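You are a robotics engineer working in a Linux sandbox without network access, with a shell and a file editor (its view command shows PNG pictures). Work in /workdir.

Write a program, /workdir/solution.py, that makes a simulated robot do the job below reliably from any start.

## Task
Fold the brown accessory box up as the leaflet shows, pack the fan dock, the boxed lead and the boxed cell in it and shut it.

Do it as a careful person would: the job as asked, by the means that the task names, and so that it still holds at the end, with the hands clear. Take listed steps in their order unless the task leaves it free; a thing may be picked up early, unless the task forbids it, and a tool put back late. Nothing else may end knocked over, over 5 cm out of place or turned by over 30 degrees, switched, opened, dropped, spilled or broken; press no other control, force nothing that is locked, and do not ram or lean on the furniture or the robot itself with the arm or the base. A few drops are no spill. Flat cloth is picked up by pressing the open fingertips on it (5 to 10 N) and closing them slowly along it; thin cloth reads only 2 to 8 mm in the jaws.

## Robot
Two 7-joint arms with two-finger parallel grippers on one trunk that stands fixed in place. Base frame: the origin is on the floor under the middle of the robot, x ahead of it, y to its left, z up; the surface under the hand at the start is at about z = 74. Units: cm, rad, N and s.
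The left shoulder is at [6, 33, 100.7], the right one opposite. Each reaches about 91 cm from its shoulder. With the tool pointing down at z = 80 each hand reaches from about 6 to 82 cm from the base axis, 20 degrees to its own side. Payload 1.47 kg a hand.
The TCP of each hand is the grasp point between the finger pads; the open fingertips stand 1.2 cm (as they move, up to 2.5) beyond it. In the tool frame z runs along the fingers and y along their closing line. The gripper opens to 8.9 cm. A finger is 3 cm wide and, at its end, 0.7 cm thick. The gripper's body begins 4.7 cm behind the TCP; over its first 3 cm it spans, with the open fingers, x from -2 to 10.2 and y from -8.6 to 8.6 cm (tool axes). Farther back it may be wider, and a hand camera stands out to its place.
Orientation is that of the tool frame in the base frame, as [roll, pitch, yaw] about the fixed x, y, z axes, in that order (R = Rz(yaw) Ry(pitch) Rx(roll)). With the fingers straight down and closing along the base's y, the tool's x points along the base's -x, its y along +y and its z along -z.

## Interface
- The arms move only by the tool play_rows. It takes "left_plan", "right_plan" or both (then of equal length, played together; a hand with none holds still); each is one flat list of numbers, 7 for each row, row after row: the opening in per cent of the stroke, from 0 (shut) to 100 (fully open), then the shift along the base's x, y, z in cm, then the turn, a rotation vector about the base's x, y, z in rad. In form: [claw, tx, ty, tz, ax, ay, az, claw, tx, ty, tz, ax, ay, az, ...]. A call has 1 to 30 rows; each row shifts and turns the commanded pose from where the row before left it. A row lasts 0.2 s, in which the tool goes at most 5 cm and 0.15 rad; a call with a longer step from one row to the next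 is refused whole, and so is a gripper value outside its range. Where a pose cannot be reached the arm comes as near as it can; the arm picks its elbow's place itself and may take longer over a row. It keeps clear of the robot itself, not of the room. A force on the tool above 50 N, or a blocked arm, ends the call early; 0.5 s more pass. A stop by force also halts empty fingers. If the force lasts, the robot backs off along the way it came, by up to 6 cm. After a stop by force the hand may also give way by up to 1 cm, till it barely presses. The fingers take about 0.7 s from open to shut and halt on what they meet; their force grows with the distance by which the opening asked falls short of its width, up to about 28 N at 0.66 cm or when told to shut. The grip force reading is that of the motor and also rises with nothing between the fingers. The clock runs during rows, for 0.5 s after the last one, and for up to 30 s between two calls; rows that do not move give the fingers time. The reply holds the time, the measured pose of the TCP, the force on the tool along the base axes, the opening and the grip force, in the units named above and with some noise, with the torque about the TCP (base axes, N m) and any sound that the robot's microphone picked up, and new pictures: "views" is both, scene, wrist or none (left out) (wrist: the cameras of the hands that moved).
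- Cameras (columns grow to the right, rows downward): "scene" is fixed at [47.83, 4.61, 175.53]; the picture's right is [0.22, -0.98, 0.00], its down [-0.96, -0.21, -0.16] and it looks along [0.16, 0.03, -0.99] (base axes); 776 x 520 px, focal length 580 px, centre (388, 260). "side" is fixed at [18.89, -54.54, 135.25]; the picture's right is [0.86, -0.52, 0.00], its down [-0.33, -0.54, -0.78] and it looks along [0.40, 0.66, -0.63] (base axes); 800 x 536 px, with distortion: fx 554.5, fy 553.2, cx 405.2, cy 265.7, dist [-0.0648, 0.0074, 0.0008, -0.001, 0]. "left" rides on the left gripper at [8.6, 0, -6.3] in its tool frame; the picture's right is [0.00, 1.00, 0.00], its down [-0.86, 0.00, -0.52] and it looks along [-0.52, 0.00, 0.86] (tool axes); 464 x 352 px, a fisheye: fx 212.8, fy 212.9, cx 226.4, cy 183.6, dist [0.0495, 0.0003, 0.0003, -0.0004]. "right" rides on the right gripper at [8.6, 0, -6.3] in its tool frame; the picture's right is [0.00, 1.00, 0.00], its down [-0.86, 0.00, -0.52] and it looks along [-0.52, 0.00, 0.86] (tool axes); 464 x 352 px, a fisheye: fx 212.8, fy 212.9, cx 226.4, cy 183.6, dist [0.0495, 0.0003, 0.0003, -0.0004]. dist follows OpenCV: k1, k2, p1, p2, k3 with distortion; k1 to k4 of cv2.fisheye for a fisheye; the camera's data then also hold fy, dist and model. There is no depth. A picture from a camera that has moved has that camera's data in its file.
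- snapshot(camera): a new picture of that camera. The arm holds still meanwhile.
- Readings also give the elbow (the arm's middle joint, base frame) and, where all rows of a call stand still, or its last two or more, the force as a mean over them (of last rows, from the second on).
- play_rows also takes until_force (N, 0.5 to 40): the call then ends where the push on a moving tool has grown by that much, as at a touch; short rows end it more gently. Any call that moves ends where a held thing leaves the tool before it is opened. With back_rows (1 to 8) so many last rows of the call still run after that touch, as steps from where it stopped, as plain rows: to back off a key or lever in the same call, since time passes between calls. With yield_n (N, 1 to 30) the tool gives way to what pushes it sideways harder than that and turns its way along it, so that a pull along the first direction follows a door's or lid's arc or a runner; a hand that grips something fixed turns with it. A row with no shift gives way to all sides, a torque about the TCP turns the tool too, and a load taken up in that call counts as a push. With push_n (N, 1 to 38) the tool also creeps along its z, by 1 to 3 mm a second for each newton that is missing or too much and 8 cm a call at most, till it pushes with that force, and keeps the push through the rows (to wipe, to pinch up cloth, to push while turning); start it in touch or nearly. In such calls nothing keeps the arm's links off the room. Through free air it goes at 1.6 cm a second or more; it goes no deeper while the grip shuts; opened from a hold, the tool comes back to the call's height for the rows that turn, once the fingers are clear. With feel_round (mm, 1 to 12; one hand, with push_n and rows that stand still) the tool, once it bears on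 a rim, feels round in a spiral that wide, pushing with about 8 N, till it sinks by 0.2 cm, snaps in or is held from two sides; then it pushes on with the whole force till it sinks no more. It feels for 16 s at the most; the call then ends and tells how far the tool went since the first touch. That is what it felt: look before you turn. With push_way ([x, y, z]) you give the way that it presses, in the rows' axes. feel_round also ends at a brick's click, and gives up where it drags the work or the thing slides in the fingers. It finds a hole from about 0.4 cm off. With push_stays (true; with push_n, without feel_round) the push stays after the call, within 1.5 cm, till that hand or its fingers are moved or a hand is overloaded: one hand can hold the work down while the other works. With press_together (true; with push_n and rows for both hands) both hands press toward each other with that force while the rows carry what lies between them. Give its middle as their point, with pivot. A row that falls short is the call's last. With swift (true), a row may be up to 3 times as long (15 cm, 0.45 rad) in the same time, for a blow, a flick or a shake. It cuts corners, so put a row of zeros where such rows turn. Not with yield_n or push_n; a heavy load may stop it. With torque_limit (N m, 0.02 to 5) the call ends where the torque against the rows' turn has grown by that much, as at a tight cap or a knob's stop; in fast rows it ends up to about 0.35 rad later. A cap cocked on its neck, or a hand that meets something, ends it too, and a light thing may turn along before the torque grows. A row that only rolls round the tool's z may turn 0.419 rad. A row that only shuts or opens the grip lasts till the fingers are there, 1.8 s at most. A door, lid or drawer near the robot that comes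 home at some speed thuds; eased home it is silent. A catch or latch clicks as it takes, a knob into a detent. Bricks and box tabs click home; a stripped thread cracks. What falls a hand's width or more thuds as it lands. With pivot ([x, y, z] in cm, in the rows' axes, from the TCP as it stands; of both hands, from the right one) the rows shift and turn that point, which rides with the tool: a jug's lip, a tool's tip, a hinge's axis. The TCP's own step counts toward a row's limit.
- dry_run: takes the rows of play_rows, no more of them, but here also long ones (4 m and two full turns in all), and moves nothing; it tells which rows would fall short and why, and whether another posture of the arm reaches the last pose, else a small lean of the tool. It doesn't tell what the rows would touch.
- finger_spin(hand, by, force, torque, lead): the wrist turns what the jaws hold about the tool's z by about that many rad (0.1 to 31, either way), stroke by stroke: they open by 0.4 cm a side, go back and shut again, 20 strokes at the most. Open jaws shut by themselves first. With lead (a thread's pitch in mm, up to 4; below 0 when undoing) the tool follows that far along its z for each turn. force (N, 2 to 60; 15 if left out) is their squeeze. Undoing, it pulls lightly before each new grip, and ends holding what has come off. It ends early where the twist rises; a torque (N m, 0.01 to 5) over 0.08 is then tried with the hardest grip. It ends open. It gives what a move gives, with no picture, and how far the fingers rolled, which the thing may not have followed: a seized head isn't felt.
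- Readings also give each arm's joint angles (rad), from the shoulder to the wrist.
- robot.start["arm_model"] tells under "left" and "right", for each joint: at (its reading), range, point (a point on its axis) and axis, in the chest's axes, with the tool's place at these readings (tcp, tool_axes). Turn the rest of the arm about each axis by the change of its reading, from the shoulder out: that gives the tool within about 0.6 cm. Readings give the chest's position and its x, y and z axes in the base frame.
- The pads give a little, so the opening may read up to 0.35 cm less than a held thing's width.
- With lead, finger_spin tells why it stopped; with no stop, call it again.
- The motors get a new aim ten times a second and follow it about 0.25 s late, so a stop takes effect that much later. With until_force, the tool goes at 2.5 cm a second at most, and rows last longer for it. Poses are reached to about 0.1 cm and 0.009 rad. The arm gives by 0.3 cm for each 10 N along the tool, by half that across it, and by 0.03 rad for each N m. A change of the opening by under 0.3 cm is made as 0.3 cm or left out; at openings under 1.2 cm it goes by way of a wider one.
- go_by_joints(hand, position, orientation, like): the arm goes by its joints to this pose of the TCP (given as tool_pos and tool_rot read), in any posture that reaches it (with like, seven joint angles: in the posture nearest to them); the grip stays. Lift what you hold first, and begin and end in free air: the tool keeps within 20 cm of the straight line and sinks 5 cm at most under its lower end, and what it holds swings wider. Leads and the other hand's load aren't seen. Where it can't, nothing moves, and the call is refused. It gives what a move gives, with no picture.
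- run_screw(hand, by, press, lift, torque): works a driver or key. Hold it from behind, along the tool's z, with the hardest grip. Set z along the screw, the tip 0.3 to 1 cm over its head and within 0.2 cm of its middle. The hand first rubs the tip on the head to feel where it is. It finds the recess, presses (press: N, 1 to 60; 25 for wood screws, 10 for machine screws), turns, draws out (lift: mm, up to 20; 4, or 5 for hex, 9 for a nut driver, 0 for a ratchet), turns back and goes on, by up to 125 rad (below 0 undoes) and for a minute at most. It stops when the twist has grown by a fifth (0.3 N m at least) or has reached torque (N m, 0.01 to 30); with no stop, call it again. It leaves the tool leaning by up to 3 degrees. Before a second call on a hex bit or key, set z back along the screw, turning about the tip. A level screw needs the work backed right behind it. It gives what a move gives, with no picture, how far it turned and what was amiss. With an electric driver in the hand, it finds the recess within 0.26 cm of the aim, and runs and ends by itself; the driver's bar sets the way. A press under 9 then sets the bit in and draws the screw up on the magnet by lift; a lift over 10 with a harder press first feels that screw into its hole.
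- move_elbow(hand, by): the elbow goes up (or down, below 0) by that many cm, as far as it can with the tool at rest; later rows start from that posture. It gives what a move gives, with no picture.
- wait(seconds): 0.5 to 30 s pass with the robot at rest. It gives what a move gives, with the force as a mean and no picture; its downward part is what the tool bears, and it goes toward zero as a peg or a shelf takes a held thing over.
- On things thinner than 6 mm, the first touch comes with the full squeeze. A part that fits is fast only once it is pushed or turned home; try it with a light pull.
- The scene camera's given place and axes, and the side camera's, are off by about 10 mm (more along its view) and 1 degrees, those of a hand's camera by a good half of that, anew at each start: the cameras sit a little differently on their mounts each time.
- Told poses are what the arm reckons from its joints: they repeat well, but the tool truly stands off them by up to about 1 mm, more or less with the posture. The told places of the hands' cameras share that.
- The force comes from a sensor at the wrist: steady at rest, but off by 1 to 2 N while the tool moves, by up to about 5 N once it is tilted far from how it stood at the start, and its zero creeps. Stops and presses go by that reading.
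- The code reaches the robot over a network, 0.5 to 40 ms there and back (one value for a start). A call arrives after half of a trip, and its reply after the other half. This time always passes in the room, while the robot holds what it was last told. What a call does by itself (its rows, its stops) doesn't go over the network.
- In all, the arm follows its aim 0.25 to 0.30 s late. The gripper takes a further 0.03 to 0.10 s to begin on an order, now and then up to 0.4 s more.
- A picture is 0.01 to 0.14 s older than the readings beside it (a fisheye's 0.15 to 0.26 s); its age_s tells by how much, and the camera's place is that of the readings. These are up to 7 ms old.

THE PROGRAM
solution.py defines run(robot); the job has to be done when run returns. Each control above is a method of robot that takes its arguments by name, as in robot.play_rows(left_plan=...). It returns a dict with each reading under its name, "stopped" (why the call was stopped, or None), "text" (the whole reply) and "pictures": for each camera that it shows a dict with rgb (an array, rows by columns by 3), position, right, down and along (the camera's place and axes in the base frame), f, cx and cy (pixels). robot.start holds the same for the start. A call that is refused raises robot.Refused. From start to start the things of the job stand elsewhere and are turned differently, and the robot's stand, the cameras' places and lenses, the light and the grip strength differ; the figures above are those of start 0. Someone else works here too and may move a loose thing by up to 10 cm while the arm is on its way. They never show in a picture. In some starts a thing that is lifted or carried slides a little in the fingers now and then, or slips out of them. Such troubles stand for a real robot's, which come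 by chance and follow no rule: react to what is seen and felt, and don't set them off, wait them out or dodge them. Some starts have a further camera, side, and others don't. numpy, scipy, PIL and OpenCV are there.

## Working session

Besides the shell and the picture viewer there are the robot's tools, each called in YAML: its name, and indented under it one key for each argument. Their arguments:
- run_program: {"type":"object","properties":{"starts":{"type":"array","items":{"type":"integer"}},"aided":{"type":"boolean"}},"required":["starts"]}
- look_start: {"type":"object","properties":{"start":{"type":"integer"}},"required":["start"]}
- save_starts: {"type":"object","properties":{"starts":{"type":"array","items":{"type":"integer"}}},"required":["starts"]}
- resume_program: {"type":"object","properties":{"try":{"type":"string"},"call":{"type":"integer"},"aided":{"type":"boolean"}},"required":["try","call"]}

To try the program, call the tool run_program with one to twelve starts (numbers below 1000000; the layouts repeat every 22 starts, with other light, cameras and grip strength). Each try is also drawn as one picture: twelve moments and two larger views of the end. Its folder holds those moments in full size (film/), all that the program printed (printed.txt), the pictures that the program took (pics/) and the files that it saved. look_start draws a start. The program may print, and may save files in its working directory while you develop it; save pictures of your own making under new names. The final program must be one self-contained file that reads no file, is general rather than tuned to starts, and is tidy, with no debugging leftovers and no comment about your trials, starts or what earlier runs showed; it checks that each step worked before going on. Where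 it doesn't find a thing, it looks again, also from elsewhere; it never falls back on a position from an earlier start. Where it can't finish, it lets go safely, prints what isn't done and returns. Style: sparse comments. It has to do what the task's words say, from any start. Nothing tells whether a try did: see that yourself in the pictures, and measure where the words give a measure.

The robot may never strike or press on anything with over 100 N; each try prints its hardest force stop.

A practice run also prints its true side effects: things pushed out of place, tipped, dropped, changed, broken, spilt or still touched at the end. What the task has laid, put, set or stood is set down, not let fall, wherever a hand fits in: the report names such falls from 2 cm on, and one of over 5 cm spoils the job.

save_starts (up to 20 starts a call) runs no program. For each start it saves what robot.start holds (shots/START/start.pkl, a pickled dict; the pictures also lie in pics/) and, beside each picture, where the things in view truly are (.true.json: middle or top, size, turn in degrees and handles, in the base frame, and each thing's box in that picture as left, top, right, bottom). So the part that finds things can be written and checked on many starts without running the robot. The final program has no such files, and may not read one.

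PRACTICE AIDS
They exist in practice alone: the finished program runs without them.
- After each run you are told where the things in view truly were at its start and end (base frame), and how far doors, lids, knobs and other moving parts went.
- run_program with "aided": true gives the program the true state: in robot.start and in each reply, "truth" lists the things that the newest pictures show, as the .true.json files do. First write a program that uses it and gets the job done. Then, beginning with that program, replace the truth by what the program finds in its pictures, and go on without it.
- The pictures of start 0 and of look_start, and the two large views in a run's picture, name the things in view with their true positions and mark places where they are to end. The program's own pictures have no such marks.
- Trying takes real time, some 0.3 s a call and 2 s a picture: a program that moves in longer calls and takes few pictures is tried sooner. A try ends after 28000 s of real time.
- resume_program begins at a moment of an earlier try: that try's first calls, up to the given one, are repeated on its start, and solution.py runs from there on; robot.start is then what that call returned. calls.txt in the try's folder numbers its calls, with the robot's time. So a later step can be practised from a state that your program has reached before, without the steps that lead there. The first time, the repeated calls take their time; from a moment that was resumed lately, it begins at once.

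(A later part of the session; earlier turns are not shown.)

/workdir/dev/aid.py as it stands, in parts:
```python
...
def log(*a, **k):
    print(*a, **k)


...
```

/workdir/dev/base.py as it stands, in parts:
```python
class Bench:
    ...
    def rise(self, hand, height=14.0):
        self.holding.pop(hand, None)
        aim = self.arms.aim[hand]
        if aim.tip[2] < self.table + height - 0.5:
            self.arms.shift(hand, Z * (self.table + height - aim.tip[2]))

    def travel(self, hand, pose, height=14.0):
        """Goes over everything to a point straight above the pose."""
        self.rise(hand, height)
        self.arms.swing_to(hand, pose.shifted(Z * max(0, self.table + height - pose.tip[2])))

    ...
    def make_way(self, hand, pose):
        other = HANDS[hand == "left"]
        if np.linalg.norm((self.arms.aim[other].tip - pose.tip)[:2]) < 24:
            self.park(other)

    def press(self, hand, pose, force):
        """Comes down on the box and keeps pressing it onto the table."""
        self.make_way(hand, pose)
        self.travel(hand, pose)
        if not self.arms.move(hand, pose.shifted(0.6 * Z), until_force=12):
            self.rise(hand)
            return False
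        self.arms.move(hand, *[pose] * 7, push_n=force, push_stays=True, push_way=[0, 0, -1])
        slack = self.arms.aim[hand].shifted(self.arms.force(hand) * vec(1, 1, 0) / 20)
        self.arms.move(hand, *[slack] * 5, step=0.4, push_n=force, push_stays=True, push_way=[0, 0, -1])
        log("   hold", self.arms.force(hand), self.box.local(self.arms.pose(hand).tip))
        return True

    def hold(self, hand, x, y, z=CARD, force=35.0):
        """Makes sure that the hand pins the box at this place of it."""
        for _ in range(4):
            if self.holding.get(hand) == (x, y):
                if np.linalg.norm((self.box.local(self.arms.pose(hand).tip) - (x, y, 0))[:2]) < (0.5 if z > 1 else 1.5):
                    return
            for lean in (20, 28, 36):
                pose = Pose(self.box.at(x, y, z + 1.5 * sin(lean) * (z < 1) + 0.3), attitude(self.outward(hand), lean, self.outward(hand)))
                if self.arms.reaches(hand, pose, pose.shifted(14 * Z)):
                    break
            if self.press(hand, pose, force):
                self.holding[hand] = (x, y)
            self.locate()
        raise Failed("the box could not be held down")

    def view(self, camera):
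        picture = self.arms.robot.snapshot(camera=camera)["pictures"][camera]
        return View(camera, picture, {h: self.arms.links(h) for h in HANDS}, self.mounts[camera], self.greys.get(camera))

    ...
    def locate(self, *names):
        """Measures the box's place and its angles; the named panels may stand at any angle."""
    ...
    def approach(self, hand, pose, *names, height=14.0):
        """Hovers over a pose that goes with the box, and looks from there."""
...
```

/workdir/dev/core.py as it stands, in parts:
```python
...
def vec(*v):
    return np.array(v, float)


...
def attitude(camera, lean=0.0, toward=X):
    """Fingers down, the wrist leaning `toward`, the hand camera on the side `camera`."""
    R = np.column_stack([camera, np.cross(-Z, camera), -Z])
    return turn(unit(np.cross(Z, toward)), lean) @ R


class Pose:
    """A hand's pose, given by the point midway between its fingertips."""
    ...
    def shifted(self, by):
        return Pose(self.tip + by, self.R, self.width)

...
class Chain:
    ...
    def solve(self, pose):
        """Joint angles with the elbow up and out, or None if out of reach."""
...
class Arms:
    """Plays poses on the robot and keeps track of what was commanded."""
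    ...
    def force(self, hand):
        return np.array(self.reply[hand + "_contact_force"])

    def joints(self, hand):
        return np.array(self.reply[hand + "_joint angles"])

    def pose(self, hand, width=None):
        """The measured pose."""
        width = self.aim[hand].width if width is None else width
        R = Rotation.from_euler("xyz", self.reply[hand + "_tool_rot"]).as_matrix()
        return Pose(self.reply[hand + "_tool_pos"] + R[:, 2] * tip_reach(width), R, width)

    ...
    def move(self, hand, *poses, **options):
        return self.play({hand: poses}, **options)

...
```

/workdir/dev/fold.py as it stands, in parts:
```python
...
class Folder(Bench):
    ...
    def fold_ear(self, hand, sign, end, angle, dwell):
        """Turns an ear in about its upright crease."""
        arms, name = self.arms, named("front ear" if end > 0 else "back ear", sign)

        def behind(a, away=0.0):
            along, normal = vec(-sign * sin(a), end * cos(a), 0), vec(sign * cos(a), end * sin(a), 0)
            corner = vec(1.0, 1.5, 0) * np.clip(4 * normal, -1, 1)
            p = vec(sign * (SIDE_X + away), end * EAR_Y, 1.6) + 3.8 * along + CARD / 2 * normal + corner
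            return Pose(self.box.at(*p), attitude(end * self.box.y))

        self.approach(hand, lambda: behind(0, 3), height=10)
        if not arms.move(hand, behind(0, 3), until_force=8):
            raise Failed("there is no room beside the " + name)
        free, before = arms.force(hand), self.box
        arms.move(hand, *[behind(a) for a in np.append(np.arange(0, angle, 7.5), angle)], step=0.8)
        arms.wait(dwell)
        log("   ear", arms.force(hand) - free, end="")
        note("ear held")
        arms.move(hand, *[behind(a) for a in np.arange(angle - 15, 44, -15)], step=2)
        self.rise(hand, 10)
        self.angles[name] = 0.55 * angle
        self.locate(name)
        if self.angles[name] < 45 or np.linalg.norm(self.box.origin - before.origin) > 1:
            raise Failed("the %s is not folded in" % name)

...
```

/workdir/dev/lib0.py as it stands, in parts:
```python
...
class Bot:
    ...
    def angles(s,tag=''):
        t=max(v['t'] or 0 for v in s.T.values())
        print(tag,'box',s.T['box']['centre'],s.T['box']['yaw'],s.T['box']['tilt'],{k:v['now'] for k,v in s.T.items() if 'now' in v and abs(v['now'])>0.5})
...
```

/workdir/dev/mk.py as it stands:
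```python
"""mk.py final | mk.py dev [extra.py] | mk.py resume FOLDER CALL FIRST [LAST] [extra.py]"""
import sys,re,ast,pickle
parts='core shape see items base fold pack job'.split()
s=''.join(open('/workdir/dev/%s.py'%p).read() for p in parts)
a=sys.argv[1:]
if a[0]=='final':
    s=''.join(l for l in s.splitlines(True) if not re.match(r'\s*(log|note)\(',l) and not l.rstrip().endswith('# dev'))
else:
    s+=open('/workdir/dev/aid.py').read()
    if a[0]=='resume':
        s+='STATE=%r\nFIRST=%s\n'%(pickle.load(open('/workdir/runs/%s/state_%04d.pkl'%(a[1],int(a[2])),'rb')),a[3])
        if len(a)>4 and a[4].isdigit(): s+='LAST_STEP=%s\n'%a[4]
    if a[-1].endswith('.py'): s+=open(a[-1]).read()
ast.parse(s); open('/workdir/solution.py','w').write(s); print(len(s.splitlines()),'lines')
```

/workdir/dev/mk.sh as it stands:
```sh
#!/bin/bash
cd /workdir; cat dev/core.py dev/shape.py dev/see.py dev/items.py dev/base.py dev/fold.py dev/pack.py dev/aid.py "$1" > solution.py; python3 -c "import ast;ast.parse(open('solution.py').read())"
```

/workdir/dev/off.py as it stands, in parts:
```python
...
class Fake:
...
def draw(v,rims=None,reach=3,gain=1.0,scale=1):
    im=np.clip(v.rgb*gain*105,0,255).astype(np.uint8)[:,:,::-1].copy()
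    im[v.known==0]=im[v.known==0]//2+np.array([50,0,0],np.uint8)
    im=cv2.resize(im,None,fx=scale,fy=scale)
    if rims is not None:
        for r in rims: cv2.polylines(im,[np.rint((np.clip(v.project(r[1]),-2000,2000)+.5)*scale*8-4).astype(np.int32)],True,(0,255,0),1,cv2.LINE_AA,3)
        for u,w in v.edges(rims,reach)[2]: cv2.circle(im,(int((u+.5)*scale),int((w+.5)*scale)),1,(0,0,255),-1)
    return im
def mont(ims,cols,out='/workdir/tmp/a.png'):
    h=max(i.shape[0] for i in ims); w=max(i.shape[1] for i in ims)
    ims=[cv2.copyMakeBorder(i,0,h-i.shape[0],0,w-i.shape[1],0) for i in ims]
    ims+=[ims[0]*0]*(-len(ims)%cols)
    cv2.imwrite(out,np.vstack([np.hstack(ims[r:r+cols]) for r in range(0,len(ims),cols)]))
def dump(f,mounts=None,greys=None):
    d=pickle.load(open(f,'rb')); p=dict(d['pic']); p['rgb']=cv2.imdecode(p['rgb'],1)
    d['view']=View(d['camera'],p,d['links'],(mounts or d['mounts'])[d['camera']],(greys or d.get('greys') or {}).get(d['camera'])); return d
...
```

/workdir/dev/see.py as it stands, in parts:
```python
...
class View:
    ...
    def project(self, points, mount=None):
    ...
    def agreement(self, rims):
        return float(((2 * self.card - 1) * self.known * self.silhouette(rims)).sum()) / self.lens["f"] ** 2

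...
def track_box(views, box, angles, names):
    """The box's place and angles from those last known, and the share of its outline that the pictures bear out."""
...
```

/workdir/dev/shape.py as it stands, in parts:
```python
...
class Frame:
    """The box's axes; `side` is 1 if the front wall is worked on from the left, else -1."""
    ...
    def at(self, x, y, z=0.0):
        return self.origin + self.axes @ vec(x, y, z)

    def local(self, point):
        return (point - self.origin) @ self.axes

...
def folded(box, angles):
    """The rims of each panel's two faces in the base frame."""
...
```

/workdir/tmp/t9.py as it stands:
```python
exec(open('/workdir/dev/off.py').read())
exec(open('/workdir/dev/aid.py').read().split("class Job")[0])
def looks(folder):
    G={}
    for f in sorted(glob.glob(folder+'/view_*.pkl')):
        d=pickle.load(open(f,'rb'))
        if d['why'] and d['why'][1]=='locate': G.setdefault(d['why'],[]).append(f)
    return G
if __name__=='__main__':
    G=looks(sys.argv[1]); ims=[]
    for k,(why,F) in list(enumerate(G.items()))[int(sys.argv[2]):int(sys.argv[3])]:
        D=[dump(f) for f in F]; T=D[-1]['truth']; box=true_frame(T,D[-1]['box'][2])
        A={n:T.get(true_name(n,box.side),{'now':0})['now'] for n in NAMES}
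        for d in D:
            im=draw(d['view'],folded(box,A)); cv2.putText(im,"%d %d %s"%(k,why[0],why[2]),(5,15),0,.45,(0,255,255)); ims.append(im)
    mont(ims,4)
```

run_program:
  starts: [13,19,15,20]
  aided: true

```text
start 13: the program ran to its end; ended at 922 s after 659 calls; force stops 1, the hardest at 50 N; side effects: none; picture: runs/065_start13/film.png
truly, at the start (base frame, cm): brown accessory box middle [52.4, 8.8, 74.1], turned -179.0 degrees; fan dock middle [73.7, 24.1, 75.0], turned -61.0 degrees; brown accessory box inside top [52.4, 8.6, 74.3], turned -179.0 degrees; boxed lead middle [55.5, 40.8, 74.9], turned 156.0 degrees; boxed cell middle [46.1, -42.6, 75.0], turned -155.0 degrees; brown accessory box right lid wing middle [41.6, -12.4, 74.1], turned to 0.0 degrees (shut 90.0, open 0.0); brown accessory box lid middle [52.7, -12.0, 74.1], turned to 0.0 degrees (shut 90.0, open 0.0); brown accessory box lid flap middle [52.9, -21.6, 74.1], turned to 0.0 degrees (shut 90.0, open 0.0); brown accessory box right back ear middle [40.5, -2.0, 74.1], turned to 0.0 degrees (shut 90.0, open 0.0); brown accessory box back wall middle [52.6, -1.9, 74.1], turned to -0.0 degrees (shut 90.0, open 0.0); brown accessory box right front ear middle [40.1, 19.3, 74.1], turned to -0.0 degrees (shut 90.0, open 0.0); brown accessory box left lid wing middle [63.8, -12.1, 74.1], turned to 0.0 degrees (shut 90.0, open 0.0); brown accessory box inner wall middle [52.2, 24.9, 74.1], turned to -0.0 degrees (shut 90.0, open 0.0); brown accessory box wall top middle [52.2, 22.2, 74.1], turned to -0.0 degrees (shut 90.0, open 0.0); brown accessory box front wall middle [52.3, 19.4, 74.1], turned to -0.0 degrees (shut 90.0, open 0.0); brown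 accessory box right side middle [40.3, 8.6, 74.1], turned to 0.0 degrees (shut 90.0, open 0.0)
truly, at the end (base frame, cm): brown accessory box middle [52.8, 6.1, 74.1], turned -179.0 degrees; fan dock middle [57.4, 6.5, 75.3], turned -89.0 degrees; boxed cell middle [49.4, 3.1, 75.3], turned -179.0 degrees; brown accessory box wall top middle [52.6, 14.0, 79.1], turned to 83.1 degrees (shut 90.0, open 0.0); brown accessory box right front ear middle [45.9, 13.8, 76.6], turned to 89.6 degrees (shut 90.0, open 0.0); brown accessory box front wall middle [52.6, 14.3, 76.6], turned to 89.5 degrees (shut 90.0, open 0.0); brown accessory box lid flap middle [52.6, 13.1, 77.5], turned to 88.5 degrees (shut 90.0, open 0.0); brown accessory box inner wall middle [52.6, 13.6, 76.7], turned to 96.0 degrees (shut 90.0, open 0.0); brown accessory box right lid wing middle [43.9, 5.6, 77.4], turned to 97.9 degrees (shut 90.0, open 0.0); brown accessory box right side middle [43.1, 5.9, 76.6], turned to 89.5 degrees (shut 90.0, open 0.0); brown accessory box lid middle [52.8, 5.4, 79.3], turned to 90.8 degrees (shut 90.0, open 0.0); brown accessory box right back ear middle [46.0, -1.9, 76.6], turned to 90.0 degrees (shut 90.0, open 0.0); brown accessory box left lid wing middle [61.7, 5.9, 77.4], turned to 98.0 degrees (shut 90.0, open 0.0); brown accessory box back wall middle [53.0, -2.2, 76.6], turned to 87.4 degrees (shut 90.0, open 0.0); brown accessory box left side middle [62.5, 6.3, 76.6], turned to 89.5 degrees (shut 90.0, open 0.0); brown accessory box left back ear middle [59.9, -1.6, 76.6], turned to 89.9 degrees (shut 90.0, open 0.0)
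truly, parts that move: brown accessory box right lid wing turns from 90 (shut) to 0 (open) degrees: 0 at the start, 0 to 164.8 on the way, 97.9 at the end; brown accessory box lid turns from 90 (shut) to 0 (open) degrees: 0 at the start, -0.8 to 91.8 on the way, 90.8 at the end; brown accessory box lid flap turns from 90 (shut) to 0 (open) degrees: 0 at the start, 0 to 140.8 on the way, 88.5 at the end; brown accessory box right back ear turns from 90 (shut) to 0 (open) degrees: 0 at the start, -4.7 to 158.9 on the way, 90 at the end; brown accessory box back wall turns from 90 (shut) to 0 (open) degrees: -0 at the start, -0.3 to 90.6 on the way, 87.4 at the end; brown accessory box right front ear turns from 90 (shut) to 0 (open) degrees: -0 at the start, -4.7 to 136.5 on the way, 89.6 at the end; brown accessory box left lid wing turns from 90 (shut) to 0 (open) degrees: 0 at the start, 0 to 165.2 on the way, 98 at the end; brown accessory box inner wall turns from 90 (shut) to 0 (open) degrees: -0 at the start, -3.5 to 108.5 on the way, 96 at the end
Could not fold the back ears in: the far back ear is not folded in
The box is folded, packed and shut.

start 19: the program ran to its end; ended at 1060 s after 739 calls; force stops 0; side effects: none; picture: runs/065_start19/film.png
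truly, at the start (base frame, cm): brown accessory box middle [46.9, 7.2, 74.1], turned -161.0 degrees; fan dock middle [61.2, 30.1, 75.0], turned -90.0 degrees; brown accessory box inside top [47.0, 7.0, 74.3], turned -161.0 degrees; boxed lead middle [75.3, 40.8, 74.9], turned -102.0 degrees; boxed cell middle [62.5, -48.2, 75.0], turned -175.0 degrees; brown accessory box inner wall middle [41.6, 22.4, 74.1], turned to -0.0 degrees (shut 90.0, open 0.0); brown accessory box wall top middle [42.5, 19.8, 74.1], turned to -0.0 degrees (shut 90.0, open 0.0); brown accessory box front wall middle [43.5, 17.2, 74.1], turned to -0.0 degrees (shut 90.0, open 0.0); brown accessory box left front ear middle [54.9, 21.3, 74.1], turned to -0.0 degrees (shut 90.0, open 0.0); brown accessory box right back ear middle [39.0, -6.8, 74.1], turned to 0.0 degrees (shut 90.0, open 0.0); brown accessory box right lid wing middle [43.4, -16.3, 74.1], turned to 0.0 degrees (shut 90.0, open 0.0); brown accessory box right front ear middle [32.0, 13.4, 74.1], turned to -0.0 degrees (shut 90.0, open 0.0); brown accessory box right side middle [35.5, 3.2, 74.1], turned to 0.0 degrees (shut 90.0, open 0.0); brown accessory box back wall middle [50.4, -2.9, 74.1], turned to -0.0 degrees (shut 90.0, open 0.0); brown accessory box lid middle [53.7, -12.4, 74.1], turned to 0.0 degrees (shut 90.0, open 0.0); brown accessory box left side middle [58.4, 11.1, 74.1], turned to 0.0 degrees (shut 90.0, open 0.0)
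truly, at the end (base frame, cm): brown accessory box middle [46.6, 5.8, 74.1], turned -179.0 degrees; fan dock middle [51.3, 5.8, 75.3], turned -90.0 degrees; brown accessory box inside top [46.6, 5.7, 74.3], turned -179.0 degrees; boxed cell middle [43.3, 2.9, 75.3], turned -180.0 degrees; brown accessory box wall top middle [46.5, 13.7, 79.1], turned to 82.4 degrees (shut 90.0, open 0.0); brown accessory box front wall middle [46.5, 14.0, 76.6], turned to 89.5 degrees (shut 90.0, open 0.0); brown accessory box right front ear middle [39.7, 13.6, 76.6], turned to 89.6 degrees (shut 90.0, open 0.0); brown accessory box lid flap middle [46.5, 12.8, 77.4], turned to 88.4 degrees (shut 90.0, open 0.0); brown accessory box inner wall middle [46.5, 13.3, 76.7], turned to 96.7 degrees (shut 90.0, open 0.0); brown accessory box left front ear middle [53.2, 13.8, 76.6], turned to 89.6 degrees (shut 90.0, open 0.0); brown accessory box lid middle [46.6, 5.1, 79.2], turned to 91.1 degrees (shut 90.0, open 0.0); brown accessory box right lid wing middle [37.6, 5.4, 77.4], turned to 96.6 degrees (shut 90.0, open 0.0); brown accessory box right side middle [36.9, 5.7, 76.6], turned to 89.5 degrees (shut 90.0, open 0.0); brown accessory box left lid wing middle [55.5, 5.6, 77.4], turned to 97.8 degrees (shut 90.0, open 0.0); brown accessory box left side middle [56.3, 5.9, 76.6], turned to 89.6 degrees (shut 90.0, open 0.0); brown accessory box back wall middle [46.7, -2.4, 76.6], turned to 87.5 degrees (shut 90.0, open 0.0)
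truly, parts that move: brown accessory box inner wall turns from 90 (shut) to 0 (open) degrees: -0 at the start, -3.1 to 109.1 on the way, 96.7 at the end; brown accessory box wall top turns from 90 (shut) to 0 (open) degrees: -0 at the start, -0 to 129.2 on the way, 82.4 at the end; brown accessory box front wall turns from 90 (shut) to 0 (open) degrees: -0 at the start, -0 to 90.9 on the way, 89.5 at the end; brown accessory box left front ear turns from 90 (shut) to 0 (open) degrees: -0 at the start, -2.6 to 136.1 on the way, 89.6 at the end; brown accessory box right back ear turns from 90 (shut) to 0 (open) degrees: 0 at the start, -4.7 to 156.8 on the way, 90.9 at the end; brown accessory box right lid wing turns from 90 (shut) to 0 (open) degrees: 0 at the start, 0 to 162.8 on the way, 96.6 at the end; brown accessory box right front ear turns from 90 (shut) to 0 (open) degrees: -0 at the start, -4.7 to 135.8 on the way, 89.6 at the end; brown accessory box right side turns from 90 (shut) to 0 (open) degrees: 0 at the start, 0 to 136.8 on the way, 89.5 at the end
The box is folded, packed and shut.

start 15: the program ran to its end; ended at 932 s after 637 calls; force stops 0; side effects: none; picture: runs/065_start15/film.png
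truly, at the start (base frame, cm): brown accessory box middle [50.4, 3.4, 74.1], turned -179.0 degrees; fan dock middle [59.9, 38.9, 75.0], turned -147.0 degrees; brown accessory box inside top [50.4, 3.2, 74.3], turned -179.0 degrees; boxed lead middle [33.5, 31.4, 74.9], turned 109.0 degrees; boxed cell middle [57.9, -45.1, 75.0], turned -151.0 degrees; brown accessory box inner wall middle [50.2, 19.5, 74.1], turned to -0.0 degrees (shut 90.0, open 0.0); brown accessory box right lid wing middle [39.6, -17.8, 74.1], turned to 0.0 degrees (shut 90.0, open 0.0); brown accessory box wall top middle [50.3, 16.8, 74.1], turned to -0.0 degrees (shut 90.0, open 0.0); brown accessory box lid middle [50.6, -17.4, 74.1], turned to 0.0 degrees (shut 90.0, open 0.0); brown accessory box right back ear middle [38.4, -7.3, 74.1], turned to 0.0 degrees (shut 90.0, open 0.0); brown accessory box back wall middle [50.5, -7.3, 74.1], turned to -0.0 degrees (shut 90.0, open 0.0); brown accessory box front wall middle [50.3, 14.0, 74.1], turned to -0.0 degrees (shut 90.0, open 0.0); brown accessory box right front ear middle [38.2, 14.0, 74.1], turned to -0.0 degrees (shut 90.0, open 0.0); brown accessory box lid flap middle [50.7, -27.0, 74.1], turned to 0.0 degrees (shut 90.0, open 0.0); brown accessory box left lid wing middle [61.7, -17.5, 74.1], turned to 0.0 degrees (shut 90.0, open 0.0); brown accessory box right side middle [38.3, 3.2, 74.1], turned to 0.0 degrees (shut 90.0, open 0.0)
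truly, at the end (base frame, cm): brown accessory box middle [46.1, 6.1, 74.1], turned -179.0 degrees; brown accessory box inside top [46.1, 5.9, 74.3], turned -179.0 degrees; boxed cell middle [42.7, 3.3, 75.3], turned 1.0 degrees; brown accessory box wall top middle [45.9, 13.9, 79.1], turned to 81.3 degrees (shut 90.0, open 0.0); brown accessory box front wall middle [45.9, 14.2, 76.6], turned to 89.5 degrees (shut 90.0, open 0.0); brown accessory box lid flap middle [45.9, 13.1, 77.7], turned to 89.1 degrees (shut 90.0, open 0.0); brown accessory box right front ear middle [39.2, 13.8, 76.6], turned to 89.6 degrees (shut 90.0, open 0.0); brown accessory box inner wall middle [45.9, 13.5, 76.7], turned to 97.8 degrees (shut 90.0, open 0.0); brown accessory box lid middle [46.1, 5.3, 79.4], turned to 90.2 degrees (shut 90.0, open 0.0); brown accessory box right lid wing middle [37.1, 5.5, 77.5], turned to 97.1 degrees (shut 90.0, open 0.0); brown accessory box right side middle [36.4, 5.9, 76.6], turned to 89.4 degrees (shut 90.0, open 0.0); brown accessory box left lid wing middle [55.0, 5.9, 77.5], turned to 97.7 degrees (shut 90.0, open 0.0); brown accessory box left side middle [55.8, 6.3, 76.6], turned to 89.5 degrees (shut 90.0, open 0.0); brown accessory box back wall middle [46.3, -2.2, 76.6], turned to 87.4 degrees (shut 90.0, open 0.0); brown accessory box right back ear middle [39.3, -1.9, 76.6], turned to 90.7 degrees (shut 90.0, open 0.0)
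truly, parts that move: brown accessory box inner wall turns from 90 (shut) to 0 (open) degrees: -0 at the start, -3.4 to 109.5 on the way, 97.8 at the end; brown accessory box right lid wing turns from 90 (shut) to 0 (open) degrees: 0 at the start, 0 to 163.4 on the way, 97.1 at the end; brown accessory box wall top turns from 90 (shut) to 0 (open) degrees: -0 at the start, -0 to 128.5 on the way, 81.3 at the end; brown accessory box lid turns from 90 (shut) to 0 (open) degrees: 0 at the start, -0.5 to 91.4 on the way, 90.2 at the end; brown accessory box right back ear turns from 90 (shut) to 0 (open) degrees: 0 at the start, -3.7 to 156.8 on the way, 90.7 at the end; brown accessory box back wall turns from 90 (shut) to 0 (open) degrees: -0 at the start, -0.2 to 90.6 on the way, 87.4 at the end; brown accessory box front wall turns from 90 (shut) to 0 (open) degrees: -0 at the start, -0 to 91.1 on the way, 89.5 at the end; brown accessory box right front ear turns from 90 (shut) to 0 (open) degrees: -0 at the start, -3.8 to 134.6 on the way, 89.6 at the end
The box is folded, packed and shut.

start 20: the program ran to its end; ended at 599 s after 463 calls; force stops 0; side effects: none; picture: runs/065_start20/film.png
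truly, at the start (base frame, cm): brown accessory box middle [67.4, 7.9, 74.1], turned 143.0 degrees; fan dock middle [71.7, 33.6, 75.0], turned -106.0 degrees; brown accessory box inside top [67.3, 7.8, 74.3], turned 143.0 degrees; boxed lead middle [54.5, 26.5, 74.9], turned -167.0 degrees; boxed cell middle [70.8, -36.9, 75.0], turned -158.0 degrees; brown accessory box lid flap middle [49.0, -16.3, 74.1], turned to 0.0 degrees (shut 90.0, open 0.0); brown accessory box right lid wing middle [45.8, -2.2, 74.1], turned to 0.0 degrees (shut 90.0, open 0.0); brown accessory box lid middle [54.8, -8.6, 74.1], turned to 0.0 degrees (shut 90.0, open 0.0); brown accessory box right side middle [57.7, 15.2, 74.1], turned to 0.0 degrees (shut 90.0, open 0.0); brown accessory box right front ear middle [64.2, 23.8, 74.1], turned to -0.0 degrees (shut 90.0, open 0.0); brown accessory box right back ear middle [51.3, 6.8, 74.1], turned to 0.0 degrees (shut 90.0, open 0.0); brown accessory box left lid wing middle [63.5, -15.6, 74.1], turned to 0.0 degrees (shut 90.0, open 0.0); brown accessory box back wall middle [60.9, -0.6, 74.1], turned to -0.0 degrees (shut 90.0, open 0.0); brown accessory box left back ear middle [70.6, -7.8, 74.1], turned to 0.0 degrees (shut 90.0, open 0.0); brown accessory box front wall middle [73.8, 16.4, 74.1], turned to -0.0 degrees (shut 90.0, open 0.0); brown accessory box wall top middle [75.5, 18.6, 74.1], turned to -0.0 degrees (shut 90.0, open 0.0)
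truly, at the end (base frame, cm): brown accessory box middle [77.7, -11.4, 74.1], turned 125.0 degrees; fan dock middle [71.7, 33.6, 75.0], turned -106.0 degrees; brown accessory box inside top [77.6, -11.5, 74.3], turned 125.0 degrees; boxed lead middle [61.0, 41.9, 74.9], turned -167.0 degrees; boxed cell middle [70.8, -36.9, 75.0], turned -158.0 degrees; brown accessory box lid flap middle [52.9, -28.9, 74.1], turned to 0.0 degrees (shut 90.0, open 0.0); brown accessory box lid middle [60.8, -23.4, 74.2], turned to -0.1 degrees (shut 90.0, open 0.0); brown accessory box right lid wing middle [54.2, -14.5, 74.2], turned to 0.0 degrees (shut 90.0, open 0.0); brown accessory box left lid wing middle [67.0, -32.6, 74.2], turned to 0.0 degrees (shut 90.0, open 0.0); brown accessory box back wall middle [69.1, -17.5, 74.2], turned to 0.1 degrees (shut 90.0, open 0.0); brown accessory box right back ear middle [62.1, -7.6, 74.2], turned to 0.1 degrees (shut 90.0, open 0.0); brown accessory box left back ear middle [76.1, -27.4, 74.2], turned to 0.2 degrees (shut 90.0, open 0.0)
truly, parts that move: brown accessory box lid flap turns from 90 (shut) to 0 (open) degrees: 0 at the start, 0 to 0 on the way, 0 at the end; brown accessory box right lid wing turns from 90 (shut) to 0 (open) degrees: 0 at the start, 0 to 0 on the way, 0 at the end; brown accessory box lid turns from 90 (shut) to 0 (open) degrees: 0 at the start, -0.1 to 0 on the way, -0.1 at the end; brown accessory box right side turns from 90 (shut) to 0 (open) degrees: 0 at the start, -0.1 to 1.1 on the way, 0.3 at the end; brown accessory box right front ear turns from 90 (shut) to 0 (open) degrees: -0 at the start, -0 to 0.1 on the way, 0.1 at the end; brown accessory box right back ear turns from 90 (shut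) to 0 (open) degrees: 0 at the start, 0 to 0.1 on the way, 0.1 at the end; brown accessory box left lid wing turns from 90 (shut) to 0 (open) degrees: 0 at the start, 0 to 0 on the way, 0 at the end; brown accessory box back wall turns from 90 (shut) to 0 (open) degrees: -0 at the start, -0 to 0.1 on the way, 0.1 at the end
Could not raise the near side: the near side does not stay up
Could not raise the near side: the near side does not stay up
Could not raise the near side: the near side does not stay up
Could not raise the near side: a place is out of the left hand's reach
Not done: raise the near side; raise the far side; fold the back ears in; fold the front ears in; roll the front wall over and lock it; crease the lid's wings a
```

```bash
cd /workdir && head -36 runs/065_start20/log.txt | cut -c1-200; echo ......; grep -n -B12 -A16 "Could not" runs/065_start13/log.txt | cut -c1-230; grep -n NOTE runs/065_start13/log.txt; sed -n 5,16p runs/065_start13/log.txt
```

```text
== find the blank
table 74.05252198789455 [0.3 0.  1. ]
survey [1.   1.   0.99 1.01 0.98 0.94 1.01 0.97 1.  ] [67.4   7.86 74.05] 52.79383348290174
work [55.5   6.   74.05] 46.5
== make room
   seen boxed lead [0.85 0.94 0.21] [ 0.04 -0.04 -0.85] ('left', 4.4, 0)
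   seen boxed lead [0.91 0.89 0.17] [ 0.07 -0.14 -0.85] ('left', 4.4, 0)
   seen boxed lead [0.88 0.94 0.2 ] [ 0.09 -0.1  -0.85] ('left', 4.4, 0)
   grip 4.32 [ 0.1 -0.2  0.1]
   down -0.10 [0.1 0.1 0.8] 4.32
   put [0.88 0.95 0.2 ] [-25.63  23.26   0.  ] [-25.68  23.24   0.85]
== raise the near side
   located 0.97 err [ 0.01 -0.06] 0.1 [look #64] 67.4 7.9 143 t0 
NOTE 68 play_rows ['stopped in row 7 (right hand): the arm was blocked; the commanded pose is now the measured one']
   hold [-1.4 -1.   2.2] [ 3.11 -1.5   0.78]
   located 0.95 err [ 0.01 -0.05] -0.1 [look #72]  
   located 0.93 err [-0.01  0.01] -0.1 NS -1/0 [look #79]  
   floor 0.01 True (-0.10 -0.00 6 6) (-0.79 0.02 4 4) (-1.37 0.01 4 3)   located 0.93 err [0.05 0.05] 0.1 NS -1/0 [look #92] 68.3 6.9 142 t0 
   floor 0.02 True (-0.06 -0.00 4 5) (-0.77 0.01 3 3) (-1.34 -0.02 5 6)   located 0.94 err [0.03 0.02] 0.2 NS -1/0 [look #105] 69.2 6.0 140 t0 
NOTE 113 play_rows ['stopped in row 7 (right hand): the arm was blocked; the commanded pose is now the measured one']
   hold [-1.7 -0.7  1.6] [ 3.26 -1.6   0.75]
   located 0.97 err [0.06 0.01] 0.3 [look #117]  
   floor -0.00 True (-0.14 -0.02 4 5) (-0.67 -0.03 5 6) (-1.39 -0.01 3 3)   located 0.95 err [0.05 0.04] -0.2 NS -1/-0 [look #130] 70.1 5.0 139 t0 
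   floor 0.01 True (-0.11 -0.01 4 6) (-0.83 0.01 3 3) (-1.32 -0.02 5 5)   located 0.94 err [0.07 0.05] -0.1 NS -1/0 [look #143] 70.9 4.0 138 t0 
NOTE 151 play_rows ['stopped in row 7 (right hand): the arm was blocked; the commanded pose is now the measured one']
   hold [-1.2 -0.4  1.7] [ 3.21 -1.53  0.75]
   located 0.97 err [0.09 0.06] -0.0 [look #155]  
   floor 0.02 True (-0.16 -0.02 5 6) (-0.84 0.02 4 4) (-1.37 -0.02 5 6)   located 0.97 err [-0.01  0.06] -0.2 NS -1/0 [look #168] 71.8 2.9 136 t0 
Could not raise the near side: the near side does not stay up
   located 0.98 err [0.04 0.03] -0.1 [look #178]  
NOTE 182 play_rows ['stopped in row 6 (right hand): the arm was blocked; the commanded pose is now the measured one']
   hold [-1.5 -1.2  1.7] [ 3.27 -1.58  0.78]
   located 0.94 err [0.01 0.07] -0.2 [look #186]  
   located 0.94 err [-0.02  0.09] -0.4 NS -1/0 [look #192]  
   floor 0.03 True (-0.09 -0.00 4 4) (-0.59 -0.03 7 6) (-1.21 0.01 5 3)   located 0.99 err [-0.01  0.04] -0.2 NS -1/0 [look #205] 72.6 2.1 137 t0 
   floor 0.02 True (-0.13 -0.06 4 5) (-0.67 -0.03 5 5) (-1.31 -0.05 5 4)   located 0.98 err [0.01 0.03] -0.1 NS -1/1 [look #218] 73.2 1.0 136 t0 
......
20-   located 0.95 err [-0.07  0.09] 0.5 [look #110]  
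21-   located 0.95 err [-0.09  0.09] 0.3 FS -0/0 [look #116] 52.1 6.0 -180 t0 
22-   floor 0.03 True (-0.02 0.00 6 2) (-0.12 0.10 14 -1) (-0.12 -0.02 14 0) (-0.11 -0.05 12 3)   top [6.6 0.1 2.5] [prised #127] 52.1 6.1 -179 t0 fS=54
23-   swept [3.4 0.9 3.1] [swept #134] 52.2 6.1 -179 t0 fS=136 fFE=-3 fBE=-3
24-   located 0.90 err [0.01 0.16] 0.1 FS 77/80 [look #142]  fS=80 fFE=-1 fBE=-1
25-== fold the back ears in
26-   located 0.92 err [0.04 0.17] 0.0 [look #146]  
27-   hold [ 0.1  0.1 14.4] [0.05 1.96 0.77]
28-   located 0.94 err [-0.07  0.15] -0.2 [look #157]  
29-   located 0.82 err [-0.05  0.22] 0.3 [look #162]  
30-   ear [-0.6 -0.3  0.3] [ear held #167]  fS=72 fBE=155
31-   located 0.84 err [-0.04  0.14] 0.1 FBE 18/91 [look #173]  fBE=91
32:Could not fold the back ears in: the far back ear is not folded in
33-   located 0.95 err [-0.05  0.15] -0.2 FBE 31/91 [look #182]  
34-   hold [-2.7  0.8 15.9] [0.03 1.97 0.78]
35-   located 0.93 err [-0.03  0.17] -0.2 FBE 33/91 [look #191]  
36-   located 0.78 err [0.02 0.14] 0.9 FBE 35/91 [look #196]  
37-   ear [-1.1 -1.1 -2.2] [ear held #201] 52.3 6.1 -179 t0 fS=48 fBE=151
38-   located 0.84 err [-0.08  0.1 ] 0.3 FBE 90/91 [look #207]  fS=64 fBE=91
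39-   located 0.95 err [-0.07  0.21] -0.0 [look #212]  
40-   ear [0.4 0.  0.2] [ear held #217]  nS=72 nBE=158
41-   located 0.96 err [-0.11  0.16] 0.0 NBE 90/93 [look #223]  nBE=93
42-== fold the front ears in
43-   located 0.94 err [-0.11  0.16] 0.0 [look #227]  
44-   hold [-5.3 -2.4 36.4] [ 0.09 -3.45  0.72]
45-   located 0.92 err [-0.12  0.03] -0.4 [look #238] 52.3 6.2 -179 t0 
46-   located 0.97 err [-0.04 -0.04] -0.5 [look #243]  
47-   ear [ 0.2 -0.1 -0.3] [ear held #248]  fS=78 fFE=137
48-   located 0.91 err [ 0.08 -0.02] -0.2 FFE 78/78 [look #254]  fFE=78
18:NOTE 105 play_rows ['stopped in row 3 (right hand): the force on the tool passed its limit at 50 N (the readings are from after the stop); the commanded pose is now the me']
71:NOTE 355 play_rows ['heard: click, click']
== make room
== raise the near side
   located 0.97 err [-0.07  0.07] 0.0 [look #35] 52.4 8.8 -179 t0 
   hold [-3.4 -1.5 35.5] [ 3.22 -2.04  0.72]
   located 0.99 err [-0.07  0.09] -0.1 [look #43]  
   located 0.95 err [-0.09  0.11] -0.3 NS -2/0 [look #49]  
   floor 0.07 True (-0.06 0.01 5 6) (-0.30 -0.03 11 8) (-0.34 -0.04 14 6)   top [-11.7   1.    7.7] [prised #62] 52.5 8.8 -179 t0 nS=51
   swept [-4.5  0.1  2.9] [swept #69]  nS=137 nFE=-5 nBE=-5
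   located 0.96 err [-0.07  0.13] -0.2 NS 81/81 [look #77]  nS=81 nFE=-1 nBE=-1
== raise the far side
   located 0.95 err [-0.07  0.13] -0.2 [look #81]  
   located 0.96 err [-0.08  0.14] 0.0 [look #88]  
```

```bash
cd /workdir && sed -n 16,20p runs/065_start13/log.txt | cut -c1-250; sed -n 103,107p runs/065_start13/calls.txt | cut -c1-200; cat > tmp/t15.py <<'E'
exec(open('/workdir/tmp/t9.py').read().split("if __name__")[0])
folder=sys.argv[1]; ims=[]
for why,F in looks(folder).items():
    if not any(why[0]<int(a)<=why[0]+4 for a in sys.argv[2:]): continue
    D=[dump(f) for f in F]; V=[d['view'] for d in D]; T=D[-1]['truth']; box=Frame(*D[0]['box']); A=D[0]['angles']
    for n in why[2]: print(n,np.array([[100*v.agreement(folded(box,{**A,n:a})) for a in range(0,121,12)] for v in V])-np.array([[100*v.agreement(folded(box,{**A,n:0}))] for v in V]))
    b,a,q=track_box(V,box,A,why[2]); print(why,q,{k:round(x) for k,x in a.items()},A)
    ims+=[draw(v,folded(b,a)) for v in V[:2]]
    u,w=V[2].project(b.origin[None])[0].astype(int); ims.append(cv2.resize(draw(V[2],folded(b,a))[max(0,w-110):w+110,max(0,u-120):u+170],(464,352)))
mont(ims,3)
E
python3 tmp/t15.py runs/065_start13 173 182
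```

```text
   located 0.96 err [-0.08  0.14] 0.0 [look #88]  
   side 0.28   located 0.97 err [-0.12  0.12] -0.1 [look #99] 52.0 5.9 -180 t0 
NOTE 105 play_rows ['stopped in row 3 (right hand): the force on the tool passed its limit at 50 N (the readings are from after the stop); the commanded pose is now the me']
   hold [-13.8 -11.7  35.7] [-3.06 -1.88  0.68]
   located 0.95 err [-0.07  0.09] 0.5 [look #110]  
103 152.3 s go_by_joints
104 158.5 s play_rows
105 159.5 s play_rows
106 161.0 s play_rows
107 162.0 s waitTraceback (most recent call last):
  File "/workdir/tmp/t15.py", line 1, in <module>
    exec(open('/workdir/tmp/t9.py').read().split("if __name__")[0])
    ~~~~^^^^^^^^^^^^^^^^^^^^^^^^^^^^^^^^^^^^^^^^^^^^^^^^^^^^^^^^^^^
  File "<string>", line 2, in <module>
  File "<string>", line 65, in <module>
NameError: name 'Job' is not defined
```

View /workdir/tmp/a.png

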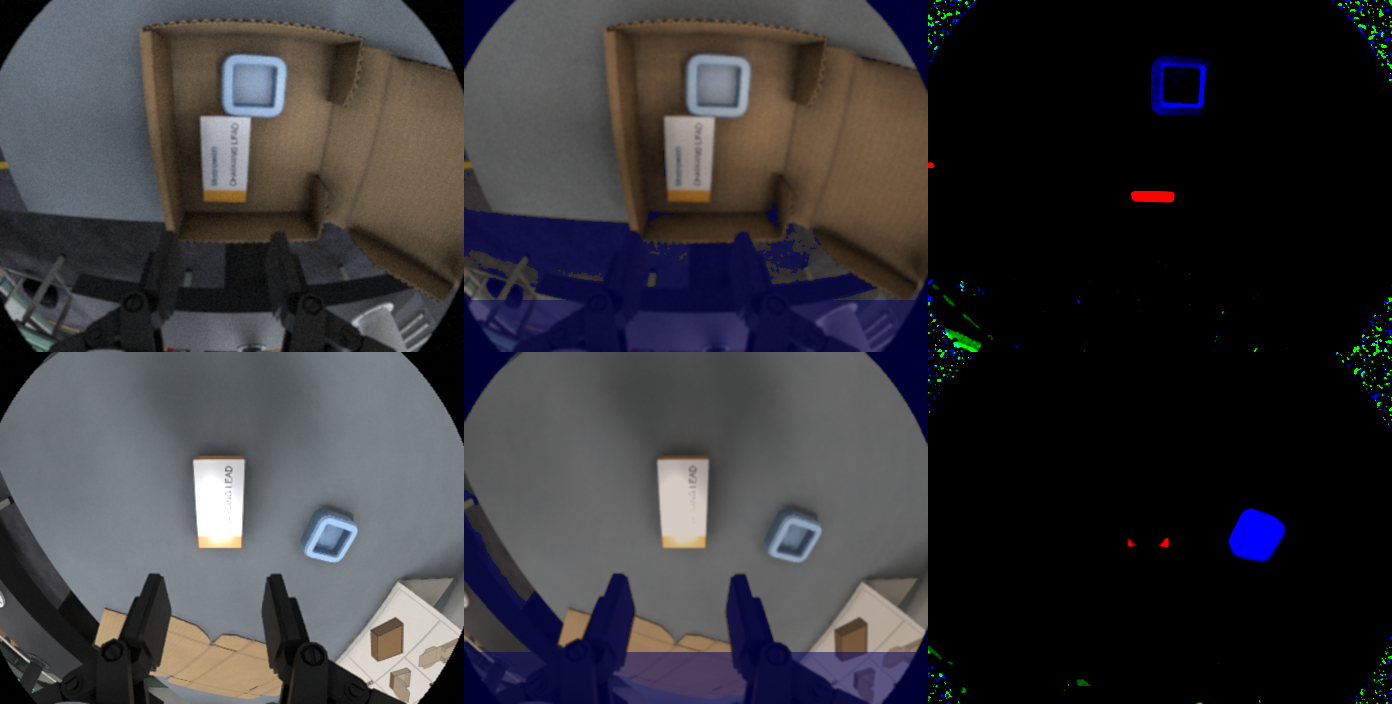

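```bash
cd /workdir && sed -i 's/split("class Job")/split("PlainJob, plain_run")/' tmp/t9.py && python3 tmp/t15.py runs/065_start13 173 182
```

```text
far back ear [[0.   0.11 0.17 0.21 0.23 0.22 0.22 0.22 0.22 0.23 0.19]
 [0.   0.6  0.41 0.4  0.4  0.4  0.4  0.4  0.4  0.4  0.4 ]
 [0.   0.   0.   0.01 0.02 0.02 0.03 0.03 0.03 0.03 0.03]]
(169, 'locate', ('far back ear',)) 0.8378378378378378 {'near side': 85, 'far side': 72, 'far back ear': 18} {'near side': np.float64(84.03541222176953), 'far side': np.float64(83.03298041063564), 'far back ear': 91.30000000000001}
(178, 'locate', ()) 0.9456706281833617 {'near side': 84, 'far side': 73, 'far back ear': 31} {'near side': np.float64(84.57847403039275), 'far side': np.float64(72.21007044891078), 'far back ear': np.float64(17.909132457158442)}
```

View /workdir/tmp/a.png

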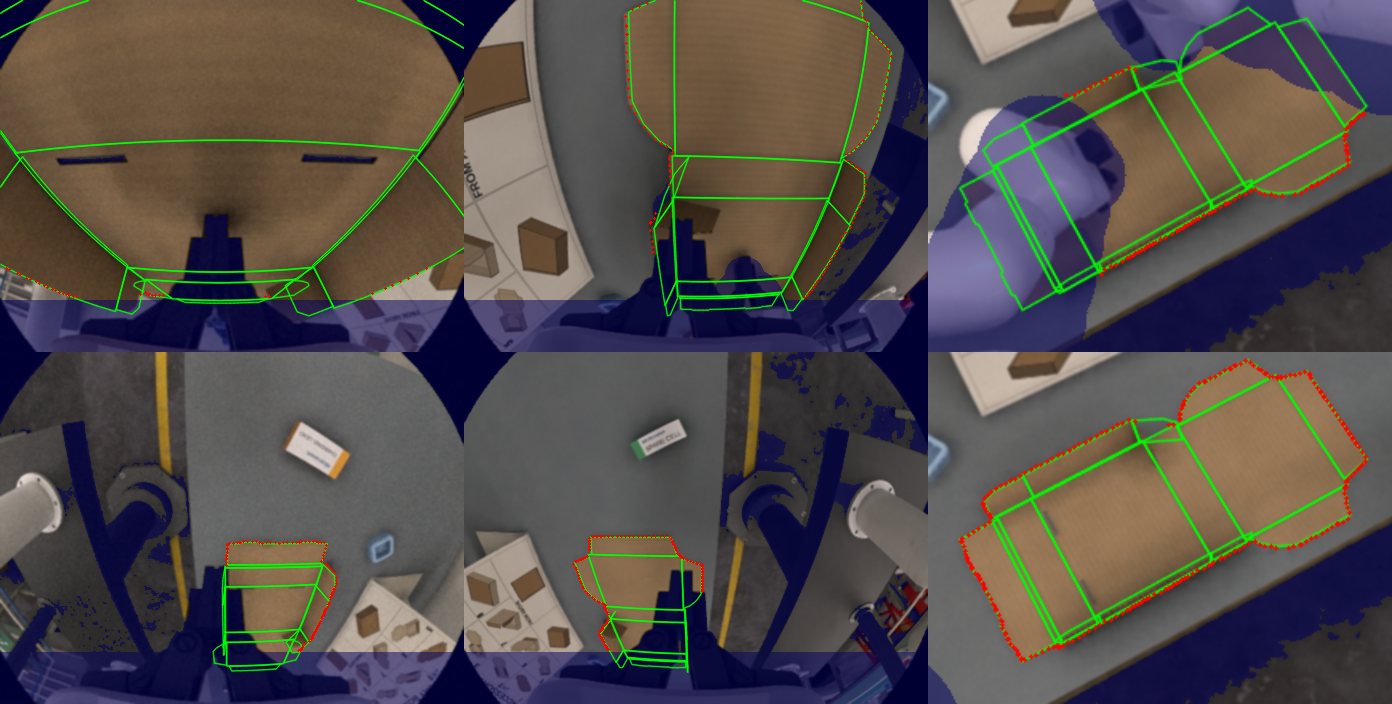

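```bash
cd /workdir && python3 - <<'E'
s=open('dev/base.py').read()
old=s[s.index("    def press(self"):s.index("    def hold(self")]
new='''    def press(self, hand, pose, force):
        """Comes down on the box and keeps pressing it onto the table, without dragging at it."""
        arms, push = self.arms, dict(step=0.4, push_n=force, push_stays=True, push_way=[0, 0, -1])
        self.make_way(hand, pose)
        self.travel(hand, pose)
        if arms.move(hand, pose.shifted(0.6 * Z), until_force=12):
            arms.move(hand, pose.shifted(-1.2 * Z), step=0.25, until_force=0.3 * force)
            arms.move(hand, *[arms.aim[hand]] * 7, **push)
            log("   pressed", arms.force(hand), arms.joints(hand)[3], end="")
            if not arms.move(hand, *[arms.aim[hand].shifted(arms.force(hand) * vec(1, 1, 0) / 20)] * 5, **push):
                arms.move(hand, *[arms.aim[hand]] * 7, **push)
            log("   hold", arms.force(hand), self.box.local(arms.pose(hand).tip))
            if arms.force(hand)[2] > 0.6 * force:
                return True
        self.rise(hand)
        return False

'''
s=s.replace(old,new)
open('dev/base.py','w').write(s)
s=open('dev/fold.py').read()
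s=s.replace('''        self.approach(hand, lambda: behind(0, 3), height=10)
''','''        if self.angles.get(name, 0) > 20:
            return
        self.approach(hand, lambda: behind(0, 3), height=10)
''')
s=s.replace('''        free, before = arms.force(hand), self.box
''','''        free = arms.force(hand)  # dev
''')
s=s.replace('''        self.locate(name)
        if self.angles[name] < 45 or np.linalg.norm(self.box.origin - before.origin) > 1:
            raise''','''        before, views = self.box, self.locate()
        straight, bent = (sum(view.agreement(folded(self.box, {**self.angles, name: a})) for view in views) for a in (0, 0.55 * angle))
        log("   bent by %.4f" % (bent - straight))
        if straight > bent + 0.003 or np.linalg.norm(self.box.origin - before.origin) > 2:
            self.angles[name] = 0
            raise''')
open('dev/fold.py','w').write(s)
E
cat > tmp/t16.py <<'E'
exec(open('/workdir/dev/off.py').read())
s=pickle.load(open('/workdir/shots/20/start.pkl','rb')); arms=Arms(Fake(s))
box=Frame((67.4,7.9,74),52.8,1)
for pin in ((3,-2),(0,-3),(-3,-2)):
  for lean in (20,28,36,45):
    p=Pose(box.at(*pin,1),attitude(-box.y,lean,-box.y)); print(pin,lean,arms.chain['right'].solve(p))
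E
python3 tmp/t16.py; python3 dev/mk.py dev
```

```text
(3, -2) 20 [0.4  0.91 0.15 1.38 0.06 0.54 2.65]
(3, -2) 28 [0.4  0.86 0.15 1.53 0.3  0.32 2.42]
(3, -2) 36 [0.42 0.85 0.15 1.59 0.82 0.19 1.94]
(3, -2) 45 [0.43 0.85 0.15 1.56 1.55 0.19 1.24]
(0, -3) 20 [0.43 0.84 0.15 1.51 0.06 0.48 2.68]
(0, -3) 28 [0.43 0.8  0.15 1.65 0.32 0.26 2.44]
(0, -3) 36 [0.47 0.79 0.15 1.68 0.95 0.14 1.86]
(0, -3) 45 [0.47 0.8  0.15 1.63 1.72 0.16 1.09]
(-3, -2) 20 [0.47 0.83 0.15 1.52 0.03 0.46 2.76]
(-3, -2) 28 [0.48 0.8  0.15 1.66 0.26 0.24 2.54]
(-3, -2) 36 [0.53 0.79 0.15 1.69 0.93 0.1  1.92]
(-3, -2) 45 [0.53 0.81 0.15 1.62 1.8  0.13 1.06]
1653 lines
```

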